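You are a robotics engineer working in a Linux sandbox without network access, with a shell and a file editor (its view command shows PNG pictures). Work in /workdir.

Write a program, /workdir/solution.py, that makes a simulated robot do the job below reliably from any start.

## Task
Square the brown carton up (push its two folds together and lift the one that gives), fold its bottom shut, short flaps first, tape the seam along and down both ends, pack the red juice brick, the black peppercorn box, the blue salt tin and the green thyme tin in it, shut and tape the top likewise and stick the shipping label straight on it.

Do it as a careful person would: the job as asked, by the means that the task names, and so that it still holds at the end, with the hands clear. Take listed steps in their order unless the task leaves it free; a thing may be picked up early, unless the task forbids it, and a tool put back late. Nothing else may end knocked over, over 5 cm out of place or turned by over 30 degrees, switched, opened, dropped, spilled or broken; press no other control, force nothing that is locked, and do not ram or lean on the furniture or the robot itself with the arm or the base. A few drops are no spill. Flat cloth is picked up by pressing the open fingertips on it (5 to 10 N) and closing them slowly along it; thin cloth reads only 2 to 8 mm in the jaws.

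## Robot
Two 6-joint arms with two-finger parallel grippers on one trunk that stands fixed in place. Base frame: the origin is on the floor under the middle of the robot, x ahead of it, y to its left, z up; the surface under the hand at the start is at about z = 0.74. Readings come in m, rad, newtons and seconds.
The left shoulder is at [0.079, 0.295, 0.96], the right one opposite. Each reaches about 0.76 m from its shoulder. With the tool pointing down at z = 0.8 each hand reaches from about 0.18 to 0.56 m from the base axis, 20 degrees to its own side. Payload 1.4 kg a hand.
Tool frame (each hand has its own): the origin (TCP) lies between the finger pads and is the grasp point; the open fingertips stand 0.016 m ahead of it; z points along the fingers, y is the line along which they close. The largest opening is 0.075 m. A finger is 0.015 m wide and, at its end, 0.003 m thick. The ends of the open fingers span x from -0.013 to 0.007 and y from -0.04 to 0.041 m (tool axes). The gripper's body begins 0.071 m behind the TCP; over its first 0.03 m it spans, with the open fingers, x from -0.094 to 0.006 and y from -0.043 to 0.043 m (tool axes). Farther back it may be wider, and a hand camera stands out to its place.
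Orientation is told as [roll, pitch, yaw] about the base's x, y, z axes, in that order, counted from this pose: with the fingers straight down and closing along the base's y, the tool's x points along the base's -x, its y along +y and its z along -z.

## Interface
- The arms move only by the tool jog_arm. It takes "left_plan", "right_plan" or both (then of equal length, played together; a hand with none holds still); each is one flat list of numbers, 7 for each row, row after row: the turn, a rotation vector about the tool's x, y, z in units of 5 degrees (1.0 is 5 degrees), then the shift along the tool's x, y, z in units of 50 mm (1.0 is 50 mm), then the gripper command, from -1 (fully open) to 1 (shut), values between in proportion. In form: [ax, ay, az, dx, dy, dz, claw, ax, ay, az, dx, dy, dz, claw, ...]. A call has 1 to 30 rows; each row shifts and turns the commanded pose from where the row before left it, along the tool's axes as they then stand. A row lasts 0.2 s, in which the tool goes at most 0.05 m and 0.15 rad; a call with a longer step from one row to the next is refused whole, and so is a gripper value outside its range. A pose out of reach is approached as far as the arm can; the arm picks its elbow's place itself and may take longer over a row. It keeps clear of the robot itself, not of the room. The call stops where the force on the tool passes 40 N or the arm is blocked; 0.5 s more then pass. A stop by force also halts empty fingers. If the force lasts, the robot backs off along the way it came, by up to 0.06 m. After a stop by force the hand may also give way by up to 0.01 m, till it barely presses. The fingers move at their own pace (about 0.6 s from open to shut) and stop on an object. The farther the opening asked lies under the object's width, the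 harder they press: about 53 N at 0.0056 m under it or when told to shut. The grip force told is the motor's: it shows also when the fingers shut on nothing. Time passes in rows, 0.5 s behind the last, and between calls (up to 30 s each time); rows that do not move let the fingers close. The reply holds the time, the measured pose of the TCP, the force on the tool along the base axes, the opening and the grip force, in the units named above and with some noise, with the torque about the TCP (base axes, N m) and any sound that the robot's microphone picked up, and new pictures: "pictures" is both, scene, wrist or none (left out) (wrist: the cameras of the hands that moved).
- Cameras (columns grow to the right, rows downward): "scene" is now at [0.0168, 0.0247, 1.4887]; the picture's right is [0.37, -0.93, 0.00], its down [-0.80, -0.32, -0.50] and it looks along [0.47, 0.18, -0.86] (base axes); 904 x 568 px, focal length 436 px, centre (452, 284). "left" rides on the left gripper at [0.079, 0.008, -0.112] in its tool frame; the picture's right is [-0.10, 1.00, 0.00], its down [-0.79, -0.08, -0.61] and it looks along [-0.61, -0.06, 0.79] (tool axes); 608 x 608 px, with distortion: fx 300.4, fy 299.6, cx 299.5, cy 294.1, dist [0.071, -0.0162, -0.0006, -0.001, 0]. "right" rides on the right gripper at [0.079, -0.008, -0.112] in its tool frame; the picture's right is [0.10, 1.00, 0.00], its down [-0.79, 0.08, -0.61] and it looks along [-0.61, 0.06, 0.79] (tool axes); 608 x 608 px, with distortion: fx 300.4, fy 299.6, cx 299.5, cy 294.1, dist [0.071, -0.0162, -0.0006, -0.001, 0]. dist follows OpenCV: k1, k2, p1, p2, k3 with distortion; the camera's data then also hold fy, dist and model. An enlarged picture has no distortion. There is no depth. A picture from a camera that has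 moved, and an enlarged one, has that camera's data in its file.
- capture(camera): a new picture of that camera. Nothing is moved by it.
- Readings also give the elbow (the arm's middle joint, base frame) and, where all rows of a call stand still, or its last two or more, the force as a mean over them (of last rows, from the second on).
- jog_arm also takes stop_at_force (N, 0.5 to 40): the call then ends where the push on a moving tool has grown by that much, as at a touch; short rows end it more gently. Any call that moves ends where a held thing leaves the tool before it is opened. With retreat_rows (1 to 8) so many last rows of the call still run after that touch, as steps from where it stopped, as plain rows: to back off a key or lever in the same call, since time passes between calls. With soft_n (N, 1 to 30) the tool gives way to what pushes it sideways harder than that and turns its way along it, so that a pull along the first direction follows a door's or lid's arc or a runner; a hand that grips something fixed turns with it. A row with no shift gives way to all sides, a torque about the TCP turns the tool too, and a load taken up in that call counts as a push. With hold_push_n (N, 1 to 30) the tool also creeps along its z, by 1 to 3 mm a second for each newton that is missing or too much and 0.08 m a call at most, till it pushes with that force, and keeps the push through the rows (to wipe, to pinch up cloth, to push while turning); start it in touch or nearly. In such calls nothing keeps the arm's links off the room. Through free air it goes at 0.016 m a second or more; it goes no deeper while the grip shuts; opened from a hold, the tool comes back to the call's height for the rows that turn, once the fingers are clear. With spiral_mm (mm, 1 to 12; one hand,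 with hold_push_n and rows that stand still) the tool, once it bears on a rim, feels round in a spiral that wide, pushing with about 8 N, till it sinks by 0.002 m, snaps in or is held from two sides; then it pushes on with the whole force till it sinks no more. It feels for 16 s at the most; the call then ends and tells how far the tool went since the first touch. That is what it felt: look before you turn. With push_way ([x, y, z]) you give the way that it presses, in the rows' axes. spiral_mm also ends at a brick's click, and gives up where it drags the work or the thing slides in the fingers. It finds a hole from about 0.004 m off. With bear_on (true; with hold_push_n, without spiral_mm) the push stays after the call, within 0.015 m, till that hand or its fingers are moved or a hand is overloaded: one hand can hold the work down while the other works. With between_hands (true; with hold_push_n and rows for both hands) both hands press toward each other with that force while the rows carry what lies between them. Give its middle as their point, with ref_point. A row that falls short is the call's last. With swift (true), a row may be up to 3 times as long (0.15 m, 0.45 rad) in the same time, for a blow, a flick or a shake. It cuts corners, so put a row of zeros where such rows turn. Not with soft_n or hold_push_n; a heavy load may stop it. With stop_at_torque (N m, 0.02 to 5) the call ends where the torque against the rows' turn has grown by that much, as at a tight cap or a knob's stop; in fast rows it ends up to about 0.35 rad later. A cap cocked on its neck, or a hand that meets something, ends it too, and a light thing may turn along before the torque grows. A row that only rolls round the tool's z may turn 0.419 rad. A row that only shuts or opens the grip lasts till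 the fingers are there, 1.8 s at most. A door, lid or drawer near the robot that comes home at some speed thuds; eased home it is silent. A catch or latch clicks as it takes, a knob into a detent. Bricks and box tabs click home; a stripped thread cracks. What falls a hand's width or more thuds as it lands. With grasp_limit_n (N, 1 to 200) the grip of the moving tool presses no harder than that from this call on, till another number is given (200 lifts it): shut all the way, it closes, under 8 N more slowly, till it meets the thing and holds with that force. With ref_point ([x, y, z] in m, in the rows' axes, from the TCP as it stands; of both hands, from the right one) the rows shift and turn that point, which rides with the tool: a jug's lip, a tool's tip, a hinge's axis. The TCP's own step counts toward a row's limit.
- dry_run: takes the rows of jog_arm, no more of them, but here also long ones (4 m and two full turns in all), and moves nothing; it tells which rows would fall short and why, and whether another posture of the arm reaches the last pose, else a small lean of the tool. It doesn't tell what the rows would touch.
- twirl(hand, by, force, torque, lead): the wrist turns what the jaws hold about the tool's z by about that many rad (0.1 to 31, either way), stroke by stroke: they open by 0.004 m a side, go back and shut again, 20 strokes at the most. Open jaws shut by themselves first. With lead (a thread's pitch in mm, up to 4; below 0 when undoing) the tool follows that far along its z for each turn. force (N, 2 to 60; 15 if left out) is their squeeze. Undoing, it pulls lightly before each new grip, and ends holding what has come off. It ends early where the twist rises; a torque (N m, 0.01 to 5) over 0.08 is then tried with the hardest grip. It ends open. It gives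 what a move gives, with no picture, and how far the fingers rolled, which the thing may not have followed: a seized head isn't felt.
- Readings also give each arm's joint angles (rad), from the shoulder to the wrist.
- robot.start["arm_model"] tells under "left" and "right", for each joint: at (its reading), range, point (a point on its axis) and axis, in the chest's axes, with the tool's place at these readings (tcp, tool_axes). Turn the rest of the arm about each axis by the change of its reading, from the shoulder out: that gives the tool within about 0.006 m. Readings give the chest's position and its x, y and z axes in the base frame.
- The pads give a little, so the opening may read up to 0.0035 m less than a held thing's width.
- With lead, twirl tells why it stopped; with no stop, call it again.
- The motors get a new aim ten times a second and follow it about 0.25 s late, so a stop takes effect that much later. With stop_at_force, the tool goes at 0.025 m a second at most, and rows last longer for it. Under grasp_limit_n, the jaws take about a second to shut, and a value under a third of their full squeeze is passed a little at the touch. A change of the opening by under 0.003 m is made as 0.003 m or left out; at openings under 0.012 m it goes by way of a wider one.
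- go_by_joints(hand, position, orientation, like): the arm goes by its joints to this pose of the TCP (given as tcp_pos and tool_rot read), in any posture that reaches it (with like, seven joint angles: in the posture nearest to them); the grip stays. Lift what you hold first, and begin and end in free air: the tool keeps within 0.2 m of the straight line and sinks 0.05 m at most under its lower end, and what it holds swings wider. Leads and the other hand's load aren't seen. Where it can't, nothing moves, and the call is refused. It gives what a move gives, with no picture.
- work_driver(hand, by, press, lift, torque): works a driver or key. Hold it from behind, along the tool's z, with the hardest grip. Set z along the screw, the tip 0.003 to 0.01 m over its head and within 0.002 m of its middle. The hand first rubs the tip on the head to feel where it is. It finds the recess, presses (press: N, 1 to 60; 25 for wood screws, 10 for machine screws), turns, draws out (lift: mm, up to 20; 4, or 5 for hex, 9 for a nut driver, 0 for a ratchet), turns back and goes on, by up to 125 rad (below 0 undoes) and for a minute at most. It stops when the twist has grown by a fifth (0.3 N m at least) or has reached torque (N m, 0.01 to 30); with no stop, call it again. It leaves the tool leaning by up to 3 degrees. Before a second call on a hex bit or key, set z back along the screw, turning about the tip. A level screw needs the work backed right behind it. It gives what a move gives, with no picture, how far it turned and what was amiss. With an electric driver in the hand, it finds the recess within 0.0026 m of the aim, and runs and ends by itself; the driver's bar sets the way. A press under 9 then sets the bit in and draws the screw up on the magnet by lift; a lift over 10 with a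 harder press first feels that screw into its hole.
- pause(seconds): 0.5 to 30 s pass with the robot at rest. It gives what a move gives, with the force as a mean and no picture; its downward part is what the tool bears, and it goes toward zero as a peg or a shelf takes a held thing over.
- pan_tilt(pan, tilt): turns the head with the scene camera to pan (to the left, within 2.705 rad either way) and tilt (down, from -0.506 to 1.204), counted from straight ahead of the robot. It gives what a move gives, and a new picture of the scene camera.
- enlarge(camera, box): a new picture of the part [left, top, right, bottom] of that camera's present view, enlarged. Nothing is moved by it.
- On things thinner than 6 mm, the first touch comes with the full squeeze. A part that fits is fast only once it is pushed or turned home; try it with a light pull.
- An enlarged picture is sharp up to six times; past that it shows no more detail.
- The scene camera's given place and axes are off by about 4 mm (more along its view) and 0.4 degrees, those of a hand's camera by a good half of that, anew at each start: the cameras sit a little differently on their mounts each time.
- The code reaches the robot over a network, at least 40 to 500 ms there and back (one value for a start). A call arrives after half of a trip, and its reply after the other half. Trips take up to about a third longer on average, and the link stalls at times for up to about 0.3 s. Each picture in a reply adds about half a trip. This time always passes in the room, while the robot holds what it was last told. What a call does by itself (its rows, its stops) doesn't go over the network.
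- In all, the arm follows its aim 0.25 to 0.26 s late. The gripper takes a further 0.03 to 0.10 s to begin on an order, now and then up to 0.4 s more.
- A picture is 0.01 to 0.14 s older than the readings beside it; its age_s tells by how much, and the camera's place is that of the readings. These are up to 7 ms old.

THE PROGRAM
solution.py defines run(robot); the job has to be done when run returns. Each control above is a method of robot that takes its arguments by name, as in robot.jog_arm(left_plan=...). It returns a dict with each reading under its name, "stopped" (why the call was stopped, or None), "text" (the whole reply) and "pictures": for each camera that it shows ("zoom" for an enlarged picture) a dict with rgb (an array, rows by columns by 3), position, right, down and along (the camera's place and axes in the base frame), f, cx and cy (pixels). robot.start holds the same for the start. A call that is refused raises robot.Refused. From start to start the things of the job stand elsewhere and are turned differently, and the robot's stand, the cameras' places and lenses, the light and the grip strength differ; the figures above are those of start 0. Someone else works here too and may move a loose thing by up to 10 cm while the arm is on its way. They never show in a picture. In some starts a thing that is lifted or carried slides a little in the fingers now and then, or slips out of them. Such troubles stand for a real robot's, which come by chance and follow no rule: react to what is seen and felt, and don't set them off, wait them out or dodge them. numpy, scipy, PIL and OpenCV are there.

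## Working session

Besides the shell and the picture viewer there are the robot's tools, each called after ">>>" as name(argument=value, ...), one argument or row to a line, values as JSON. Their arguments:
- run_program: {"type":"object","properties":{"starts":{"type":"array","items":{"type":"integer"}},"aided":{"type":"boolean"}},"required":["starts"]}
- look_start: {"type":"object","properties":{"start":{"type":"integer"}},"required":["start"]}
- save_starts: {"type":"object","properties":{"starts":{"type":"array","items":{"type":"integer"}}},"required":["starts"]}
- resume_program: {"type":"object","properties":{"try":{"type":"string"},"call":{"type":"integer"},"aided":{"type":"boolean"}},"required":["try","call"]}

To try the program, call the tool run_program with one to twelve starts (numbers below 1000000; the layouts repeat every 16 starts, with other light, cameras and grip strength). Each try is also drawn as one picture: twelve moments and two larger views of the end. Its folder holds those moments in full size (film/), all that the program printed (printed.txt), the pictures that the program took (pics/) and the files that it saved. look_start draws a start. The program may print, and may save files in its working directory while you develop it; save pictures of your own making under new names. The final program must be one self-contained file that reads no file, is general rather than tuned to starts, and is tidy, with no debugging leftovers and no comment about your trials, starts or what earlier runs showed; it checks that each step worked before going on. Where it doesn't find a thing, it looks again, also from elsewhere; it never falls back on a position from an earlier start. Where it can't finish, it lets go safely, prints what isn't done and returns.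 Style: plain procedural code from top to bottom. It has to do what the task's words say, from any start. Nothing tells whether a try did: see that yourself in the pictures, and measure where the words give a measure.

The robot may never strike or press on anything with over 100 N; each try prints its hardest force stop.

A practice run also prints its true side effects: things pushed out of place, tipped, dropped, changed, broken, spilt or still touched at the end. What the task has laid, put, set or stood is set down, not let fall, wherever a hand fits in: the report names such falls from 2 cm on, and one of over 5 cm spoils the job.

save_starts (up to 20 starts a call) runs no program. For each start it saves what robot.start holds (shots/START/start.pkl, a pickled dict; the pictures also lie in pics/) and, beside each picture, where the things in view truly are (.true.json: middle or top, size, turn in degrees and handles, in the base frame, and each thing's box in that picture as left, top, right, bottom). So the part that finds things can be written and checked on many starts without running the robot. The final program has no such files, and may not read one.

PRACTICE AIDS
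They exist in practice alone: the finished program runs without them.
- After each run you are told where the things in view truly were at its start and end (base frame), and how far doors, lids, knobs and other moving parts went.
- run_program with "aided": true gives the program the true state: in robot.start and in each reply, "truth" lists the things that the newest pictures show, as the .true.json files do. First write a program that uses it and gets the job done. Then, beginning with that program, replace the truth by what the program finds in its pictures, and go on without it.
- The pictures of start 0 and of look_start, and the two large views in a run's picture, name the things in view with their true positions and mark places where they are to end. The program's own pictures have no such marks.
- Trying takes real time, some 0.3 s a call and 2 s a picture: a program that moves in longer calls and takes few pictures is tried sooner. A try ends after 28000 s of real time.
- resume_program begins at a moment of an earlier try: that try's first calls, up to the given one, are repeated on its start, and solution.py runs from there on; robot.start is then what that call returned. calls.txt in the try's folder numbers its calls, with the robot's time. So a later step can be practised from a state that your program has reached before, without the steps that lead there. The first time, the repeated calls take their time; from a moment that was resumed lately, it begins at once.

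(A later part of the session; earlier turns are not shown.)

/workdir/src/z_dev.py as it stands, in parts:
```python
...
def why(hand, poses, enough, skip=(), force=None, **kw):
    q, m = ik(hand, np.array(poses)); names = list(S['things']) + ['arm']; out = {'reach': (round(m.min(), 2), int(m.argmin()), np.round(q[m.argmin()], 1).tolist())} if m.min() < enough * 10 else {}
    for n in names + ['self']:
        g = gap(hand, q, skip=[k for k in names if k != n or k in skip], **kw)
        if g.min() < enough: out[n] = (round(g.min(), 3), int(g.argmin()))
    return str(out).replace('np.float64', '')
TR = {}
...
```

```bash
cd /workdir && grep -vE '^   T|^#' runs/033*/log.txt | cut -c1-170 | head -70; for r in 040 053 054 055 056 062 072 074 077 078; do echo $r; grep -E 'chose|shift|move|tip |measured' runs/${r}*/log.txt | sed 's/np.float64//g; s/  */ /g' | cut -c1-130 | uniq | head -20; done
```

```text
  == measured 0.78 front wall [0.506 0.099 0.742] K [0.506 0.024 0.746] long axis 89.8 skew 2.2 [[0, 0, 0, 0], [0, 0, 0, 0]]
  chose left (44, 0) 0.0238 {}
  chose right (30, 90, 120) 0.0276 {}
       l [-0.145 -0.13  -0.   ] [ 2.1 -0.2 -0.9] r [-0.007 -0.166  0.01 ] [ -0.4   0.3 -11.5]
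       l [-0.125 -0.131  0.   ] [ 4.8 -0.5 -0.3] r [-0.01  -0.165  0.009] [ -3.1   0.3 -13.3]
       l [-0.124 -0.131  0.013] [2.5 0.6 2.9] r [-0.01  -0.165  0.009] [ -3.1   0.2 -13.3]
       l [-0.121 -0.128  0.025] [2.2 1.2 6. ] r [-0.011 -0.164  0.009] [ -3.1  -0.1 -13.2]
       l [-0.114 -0.128  0.04 ] [2.9 1.5 6.3] r [-0.011 -0.164  0.009] [ -3.1  -0.2 -13.1]
       l [-0.101 -0.129  0.059] [2.2 1.5 5.1] r [-0.011 -0.164  0.009] [ -3.2  -0.3 -13.1]
       l [-0.09  -0.128  0.067] [1.  1.7 4.5] r [-0.011 -0.164  0.009] [ -3.1  -0.4 -13.1]
       l [-0.074 -0.065 -0.   ] [  0.1  -0.1 -15.7] r [-0.012 -0.169  0.048] [ 0.1 -1.2  2.8]
       l [-0.06  -0.066  0.021] [  4.7   0.4 -18.2] r [-0.011 -0.169  0.048] [ 0.  -1.2  2.7]
  chose right (60, 80, 90) 0.0073 {'red tape gun': ((0.007), 1)}
       l [-0.06  -0.066  0.02 ] [  4.9   0.3 -18. ] r [-0.014 -0.238  0.029] [ 0.1  2.2 -3.3]
       l [-0.059 -0.065  0.021] [  4.6   0.1 -17.9] r [-0.012 -0.233  0.034] [-1.7  2.6  7.2]
       l [-0.058 -0.063  0.021] [  4.1  -0.1 -17.3] r [-0.008 -0.218  0.072] [-1.5  4.2  3.8]
       l [-0.057 -0.063  0.021] [  4.   -0.1 -17.3] r [-0.008 -0.2    0.099] [-1.5  3.8  2.8]
       l [-0.057 -0.063  0.021] [  4.   -0.1 -17.2] r [-0.008 -0.179  0.119] [-1.6  2.8  2.6]
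  == measured 0.85 front wall [0.53  0.114 0.742] K [0.527 0.042 0.764] long axis 87.7 skew 16.1 [[0, -1, -41, -1], [2, -1, -1, -1]]
MARK opened 106
  chose left (48, -60, -90) 0.0021 {'label': ((0.002), 1)}
  chose right (54, 80, 90) 0.0173 {}
!! stopped in row 2 (left hand): the force on the tool passed its limit at 40 N (the readings are from after the stop); the commanded pose is now the measured one
   ft [0.3, 0.5, 0.5] [-0.4, 0.9, -0.2]
040
 chose left [-75, -0.03] 0.0026 {'red juice brick': ((0.006), 9), 'label': ((0.003), 1)}
 chose right [60, 70, 90] 0.0066 {'reach': ((0.1), 13, [0.5, 1.1, 0.6, 1.0, 0.3, 1.0]), 'red tape gun': ((0.007), 2)}
shift [-0.03 -0.052 0. ]
 == measured 1.00 front wall [0.497 0.044 0.742] K [0.497 0.041 0.818] long axis 85.2 skew 88.0 [[-2, 0, -41, 0], [2, 0, -1, 0]]
 chose left [28, 100, -1] 0.0155 {'reach': ((0.19), 0, [0.2, 1.1, 1.8, -0.9, -1.3, -1.4]), 'table': ((0.019), 1), 'red juice brick
 chose right [35, 120, -1] 0.0191 {'reach': ((0.19), 10, [-0.1, 0.9, 1.5, 1.3, 1.0, 1.4]), 'table': ((0.02), 1)}
 == measured 0.18 front wall [0.312 0.003 0.869] K [0.389 0.003 0.869] long axis 90.8 skew 89.8 [[2, 0, -41, -9], [-2, 0, -1, 0]]
053
 chose left [1, 90, 0.025, -1] -1.0727 {'reach': ((-0.73), 0, [-1.1, 1.6, 2.3, -2.3, 1.0, 1.6]), 'table': ((-0.049), 0), 'plate': 
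 chose right [1, 90, 0, 1] -0.053 {'reach': ((0.01), 10, [0.8, 0.2, 1.3, 1.5, 0.1, -2.0]), 'table': ((-0.049), 0), 'plate': ((-0.0
 chose left [1, 60, 0.05, 1] 0.012 {}
 chose right [-1, 90, 0, 1] -1.0194 {'reach': ((-0.19), 10, [0.9, 0.6, 0.7, 1.7, 0.1, -0.4]), 'table': ((-0.085), 0), 'plate': ((-
 chose left [-1, 45, 0, 1] 0.012 {}
 chose right [-1, 45, 0.05, -1] -1.1545 {'reach': ((-1.55), 0, [1.1, 1.4, 0.2, 2.3, -0.8, 0.4]), 'table': ((-0.003), 0), 'plate': 
 chose left [-1, 45, 0.05, -1] -1.0842 {'reach': ((-0.84), 6, [-0.5, 1.0, 0.2, 1.8, -0.3, -1.4]), 'carton': ((-0.017), 7)}
 chose right [1, 90, 0, -1] -1.0822 {'reach': ((-0.82), 10, [0.5, 1.0, 0.2, 1.9, 0.1, -0.8]), 'table': ((-0.086), 0), 'plate': ((-
move left 6 [0.43 0. 0.869] 163.0 1.0
 == measured 0.91 front wall [ 0.398 -0.071 0.869] K [ 0.429 -0. 0.869] long axis 163.8 skew 82.3 [[0, -1, -43, -1], [1, -1, 0, 0]
 chose right [(-15, 0), (-25.0), (0.025), 90] 0.008 {}
 chose left [(45, 45), 0, (0.035), 90] 0.008 {}
 chose left [(55, 55), 15, 0, -90] 0.0001 {'arm': ((0.0), 6)}
#178 t=275.3 r p=[ 0.4159 -0.0245 0.9287] F=[-9.4 -9.1 29.9] o=0.0744 stopped in row 3 (left hand): the held thing left the tool; 
!! stopped in row 3 (left hand): the held thing left the tool; the commanded pose is now the measured one
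 == measured 0.63 front wall [ 0.415 -0.081 0.869] K [ 0.439 -0.008 0.869] long axis 165.4 skew 86.3 [[-1, 75, 33, 82], [1, -1, 1,
054
 chose right [(0, 15), -45, (-0.01207804408083569), 90] 0.0078 {'carton': ((0.008), 6)}
 chose left [(40, 40), 0, (-0.01207804408083569), -90] 0.008 {}
 == measured 0.81 front wall [ 0.395 -0.071 0.869] K [0.418 0.002 0.869] long axis 165.0 skew 87.4 [[-2, 51, -43, 48], [1, -1, 1, 
 chose right [(0, 0), (-20.0), (0.025), 90] 0.008 {}
 chose left [(45, 45), 0, (0.012), -90] 0.008 {}
 chose left [(55, 55), 15, 0, -90] -0.0003 {'arm': ((-0.0), 6)}
 == measured 0.44 front wall [ 0.392 -0.049 0.869] K [0.41 0.026 0.869] long axis 168.7 skew 87.3 [[-54, 86, 17, 80], [1, 15, 1, -
055
 chose right [(0, 0), (-20.0), (0.025), 90] 0.008 {}
 chose left [(45, 45), 0, (0.012), -90] 0.008 {}
 chose left [(55, 55), 15, 0, -90] 0.0007 {'arm': ((0.001), 6)}
 == measured 0.78 front wall [ 0.389 -0.071 0.869] K [0.412 0.002 0.869] long axis 165.3 skew 87.3 [[-2, 71, 20, 88], [0, -2, 0, -
056
 chose right [(0, 0), (-20.0), (0.025), 90] 0.008 {}
 chose left [(45, 45), 0, (0.012), -90] 0.008 {}
 chose left [(55, 55), 15, 0, -90] 0.0007 {'arm': ((0.001), 6)}
 == measured 0.83 front wall [ 0.395 -0.08 0.869] K [ 0.42 -0.008 0.869] long axis 163.5 skew 87.5 [[-2, 81, 43, 83], [2, -1, 0, -
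 chose left [(25, 10), 24, 0, -90] 0.008 {}
 chose right [(55, 55), 15, -0.03, 90] 0.0075 {'arm': ((0.007), 7)}
 == measured 0.86 front wall [ 0.395 -0.082 0.869] K [ 0.42 -0.009 0.869] long axis 163.2 skew 87.6 [[42, 85, 52, 79], [1, -1, 2, 
062
 chose left [-0.02, -0.02, 20, 150, 180] 0.015 {'reach': ((0.15), 0, [-0.6, 0.8, 0.7, 1.3, -0.1, 0.1])}
 == measured 0.79 front wall [ 0.385 -0.078 0.869] K [ 0.414 -0.007 0.869] long axis 160.7 skew 87.5 [[90, 90, 90, 90], [1, -1, 0,
 chose left [1, -42, 0, 1] -1.0604 {'reach': ((-0.6), 10, [-1.1, 1.5, 2.2, -2.1, 1.2, 1.6]), 'table': ((-0.046), 10), 'plate': ((-
 chose right [1, -36, 0, -1] -0.0483 {'table': ((-0.044), 10), 'plate': ((-0.048), 0)}
 chose left [1, -39, 0, -1] 0.004 {'red juice brick': ((0.004), 0)}
 chose right [-1, -42, 0, -1] -1.0936 {'reach': ((-0.94), 7, [0.9, 1.6, 1.8, -2.5, 0.1, 0.1]), 'table': ((-0.125), 8), 'plate': ((
 chose left [-1, -42, 0, -1] -1.0195 {'reach': ((-0.19), 10, [-1.1, 0.8, 2.6, -1.7, 1.2, 1.5]), 'plate': ((-0.036), 10), 'carton':
 chose right [-1, -36, 0, 1] -0.0316 {'table': ((0.004), 1), 'plate': ((-0.032), 10)}
 chose left [-1, -36, 0, -1] -1.0952 {'reach': ((-0.95), 10, [-0.8, 1.3, 0.2, 1.8, 0.6, 1.3]), 'carton': ((-0.019), 9)}
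 chose right [1, -42, 0, 1] -1.0698 {'reach': ((-0.7), 7, [0.4, 1.7, 1.4, -2.2, 0.5, 0.4]), 'table': ((-0.125), 10), 'plate': ((-0
move left 9 [ 0.414 -0.007 0.818] 145.66581177956596 0.54536395318055
 chose right [0, 0, 15, 210, 180] 0.02 {}
 == measured 0.05 front wall [ 0.432 -0.006 0.742] K [ 0.434 -0.008 0.818] long axis 139.1 skew 87.5 [[87, 90, 94, 90], [1, -1, -1
 chose left [1, 30, 0.05, -1] -0.0495 {'reach': ((0.01), 0, [0.1, 1.4, 1.8, -1.5, -1.3, -1.5]), 'table': ((-0.04), 1), 'red juice 
 chose right [1, 0, 0.05, 1] -1.1266 {'reach': ((-1.27), 0, [1.2, 1.9, 0.2, 2.5, -1.2, -1.6]), 'table': ((-0.064), 1), 'plate': ((
 chose left [1, 60, 0.05, -1] -1.0675 {'reach': ((-0.68), 0, [0.0, 1.6, 0.2, 2.2, -0.7, -0.6]), 'label feeder': ((0.005), 1), 'lab
 chose right [1, 0, 0.05, -1] -1.0957 {'reach': ((-0.96), 0, [0.9, 1.3, 0.2, 1.6, 0.1, -0.0]), 'carton': ((-0.018), 1)}
 chose left [-1, 30, 0.05, 1] 0.012 {}
 chose right [-1, 0, 0.05, -1] -1.1188 {'reach': ((-1.19), 2, [1.1, 1.6, 0.2, 2.7, -1.3, -1.7]), 'plate': ((-0.022), 10), 'carton'
 chose left [-1, 45, 0.05, 1] -1.167 {'reach': ((-1.67), 0, [-0.2, 1.5, 0.2, 1.9, -0.7, -1.0]), 'carton': ((-0.014), 8)}
072
 chose left [140] 0.012 {}
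 chose right [140] 0.0096 {'reach': ((0.1), 10, [0.2, 0.9, 1.4, 1.0, 1.4, -1.1])}
tip ((0.43000000000000005), 0.02, (0.05235987755982989)) 0.7993334739812971
 == measured 0.53 front wall [ 0.429 -0.061 0.853] K [0.426 0.016 0.852] long axis -114.4 skew 89.1 [[90, 91, 89, 90], [1, -1, 2, 
 chose left [1, 45, 0.025, -1] 0.0115 {'reach': ((0.12), 2, [-1.3, 0.4, 1.8, 0.7, 0.7, 1.9])}
 chose right [1, 45, 0, 1] -0.0009 {'carton': ((-0.001), 4)}
 chose left [-1, 105, 0, -1] -1.0714 {'reach': ((-0.71), 5, [-1.0, 1.1, 0.2, 2.2, 1.1, -1.4]), 'carton': ((-0.002), 4)}
 chose right [1, 90, 0, -1] 0.012 {}
 chose left [-1, 45, 0, 1] -1.0006 {'reach': ((-0.01), 2, [-1.1, -0.1, 2.3, 0.6, 0.7, 2.1]), 'carton': ((0.004), 1)}
 chose right [-1, 45, 0, -1] -0.0015 {'carton': ((-0.001), 5)}
 chose left [-1, 105, 0.05, -1] -1.1627 {'reach': ((-1.63), 6, [-1.0, 1.3, 0.2, 2.0, 0.3, 1.4]), 'table': ((-0.119), 1), 'plate': 
 chose right [-1, 90, 0, 1] -1.0768 {'reach': ((-0.77), 3, [1.1, 1.3, 2.7, -2.3, -0.7, 1.3]), 'table': ((-0.058), 0), 'plate': ((-
move right 9 [0.43 0. 0.796] 163.0 0.9
 == measured 0.81 front wall [0.453 0.069 0.796] K [ 0.43 -0.005 0.796] long axis 161.2 skew 88.2 [[90, 89, 89, 90], [1, -1, 8, 0]
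074
 chose right [1, 120, 0.06, 1] 0.012 {}
 chose left [(0, -20), 0, 0, -90] 0.008 {}
 == measured 0.89 front wall [0.456 0.07 0.796] K [ 0.433 -0.003 0.796] long axis 160.2 skew 87.4 [[90, 89, 89, 90], [1, -55, 9, 0
 chose left [0] 0.008 {}
 chose left [(12.0), -6, -10, 0] 0.0046 {'carton': ((0.005), 4)}
 chose left [0] 0.008 {}
 chose left [(-17.0), 0, 0, -0.006] 0.0061 {'carton': ((0.008), 4), 'red juice brick': ((0.006), 4)}
 chose left [140] 0.008 {}
 chose left [(17.0), 0, 0, 0] 0.0058 {'carton': ((0.006), 4)}
 chose left [80] 0.008 {}
 chose left [(-17.0), -6, 0, 0] 0.0055 {'carton': ((0.006), 4), 'blue salt tin': ((0.005), 4)}
 == measured 0.90 front wall [0.456 0.07 0.796] K [ 0.433 -0.003 0.796] long axis 160.2 skew 87.4 [[90, 89, 89, 90], [1, -55, 7, 0
077
 chose right [1, 120, (0.09), 1] 0.012 {}
 chose left [(0, -20), -15, -0.02, 90] 0.0078 {'arm': ((0.008), 0)}
 == measured 0.92 front wall [0.456 0.07 0.796] K [ 0.433 -0.003 0.796] long axis 160.1 skew 87.3 [[90, 89, 89, 90], [-48, -55, 6,
 chose right [1, 120, (0.06), 1] 0.012 {}
 chose left [(55, 40), 0, 0, 90] 0.008 {}
 == measured 0.84 front wall [0.456 0.07 0.796] K [ 0.432 -0.003 0.796] long axis 160.1 skew 87.8 [[90, 89, 89, 90], [-48, 0, 7, -
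 chose right [(0, 0), -30, (0.0034817827365502983), 90] 0.008 {}
 chose left [(40, 40), -15, (0.0034817827365502983), 90] 0.008 {}
 == measured 0.86 front wall [0.438 0.079 0.796] K [0.413 0.006 0.796] long axis 158.5 skew 87.6 [[90, 89, 89, 90], [-48, 48, -1, 
 chose right [(0, 0), (-20.0), (0.025), 90] 0.008 {}
 chose left [(45, 45), 0, (0.012), -90] 0.008 {}
 chose left [(55, 55), 15, 0, -90] 0.0055 {'arm': ((0.006), 6)}
 == measured 0.89 front wall [0.437 0.078 0.796] K [0.412 0.005 0.796] long axis 158.8 skew 87.5 [[90, 89, 89, 90], [41, 86, -1, 8
 chose left [(25, 10), 12, 0, -90] 0.008 {}
 chose right [(55, 55), 0, -0.03, 90] 0.0078 {'arm': ((0.008), 5)}
 == measured 0.87 front wall [0.437 0.082 0.796] K [0.414 0.009 0.796] long axis 160.8 skew 87.5 [[90, 89, 89, 90], [51, 86, 41, 8
 chose left [-0.04, 0, 20, 120, 180] 0.02 {}
 == measured 0.74 front wall [0.44 0.085 0.796] K [0.416 0.012 0.796] long axis 158.8 skew 87.5 [[90, 89, 89, 90], [90, 90, 90, 90
078
 chose left [70] 0.01 {}
 chose left [62] 0.006 {}
 chose left [70] 0.01 {}
 chose left [62] 0.006 {}
 label shut (array([ 0.115, 0.321, -0.03 ]), 21, 1, [0.815, 0.828]) tip [ 0.078 0.308 -0.032] [ 3.7 0.5 -2. ] 0.0004
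 label lifted (array([0.079, 0.31 , 0.028]), 21, 34, [0.851, 0.909]) tip [0.049 0.298 0.049] [-6.4 -1.1 2. ] 0.0004
 label above (array([0. , 0.001, 0.045]), 0, 41, [0.862, 0.933]) tip [-0.03 0.001 0.072] [-4.5 1.3 2. ] 0.0004
 label lay (array([ 0.006, -0.001, 0.03 ]), 0, 37, [0.849, 0.914]) tip [-0.026 0.001 0.054] [ 1. -0.5 -0.4] 0.0004
 label lay (array([0.005, 0.002, 0.022]), 0, 26, [0.849, 0.898]) tip [-0.032 0.001 0.038] [-1.7 0.3 1.1] 0.0004
 label lay (array([ 0.003, -0. , 0.014]), 0, 17, [0.849, 0.883]) tip [-0.037 -0. 0.023] [-0.6 0.3 0.7] 0.0004
 label lay (array([0.002, 0. , 0.007]), 0, 1, [0.849, 0.869]) tip [-0.039 0. 0.009] [-0.8 0.4 0.7] 0.0004
 label laid (array([0.002, 0. , 0.007]), 0, 2, [0.849, 0.868]) tip [-0.04 0. 0.008] [-2.9 1.3 1.1] 0.0004
 chose right [15, 0, 150] 0.015 {}
 label held (array([0.001, 0. , 0.007]), 0, 0, [0.849, 0.868]) tip [-0.041 0. 0.007] [-2.3 1.1 0.8] 0.0004
 label open (array([-0.001, 0. , 0.002]), 0, 0, [0.849, 0.859]) tip [-0.041 0.002 0.005] [-2.8 0.3 1.3] 0.0141
 label off (array([-0.001, 0. , -0.002]), 0, 0, [0.849, 0.851]) tip [-0.078 -0.001 0.015] [-4.9 1.5 2.5] 0.0141
 label free (array([-0.001, 0. , -0.002]), 0, 0, [0.85, 0.851]) tip [-0.228 0.282 0.299] [-0.6 -0.5 0.6] 0.0141
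```

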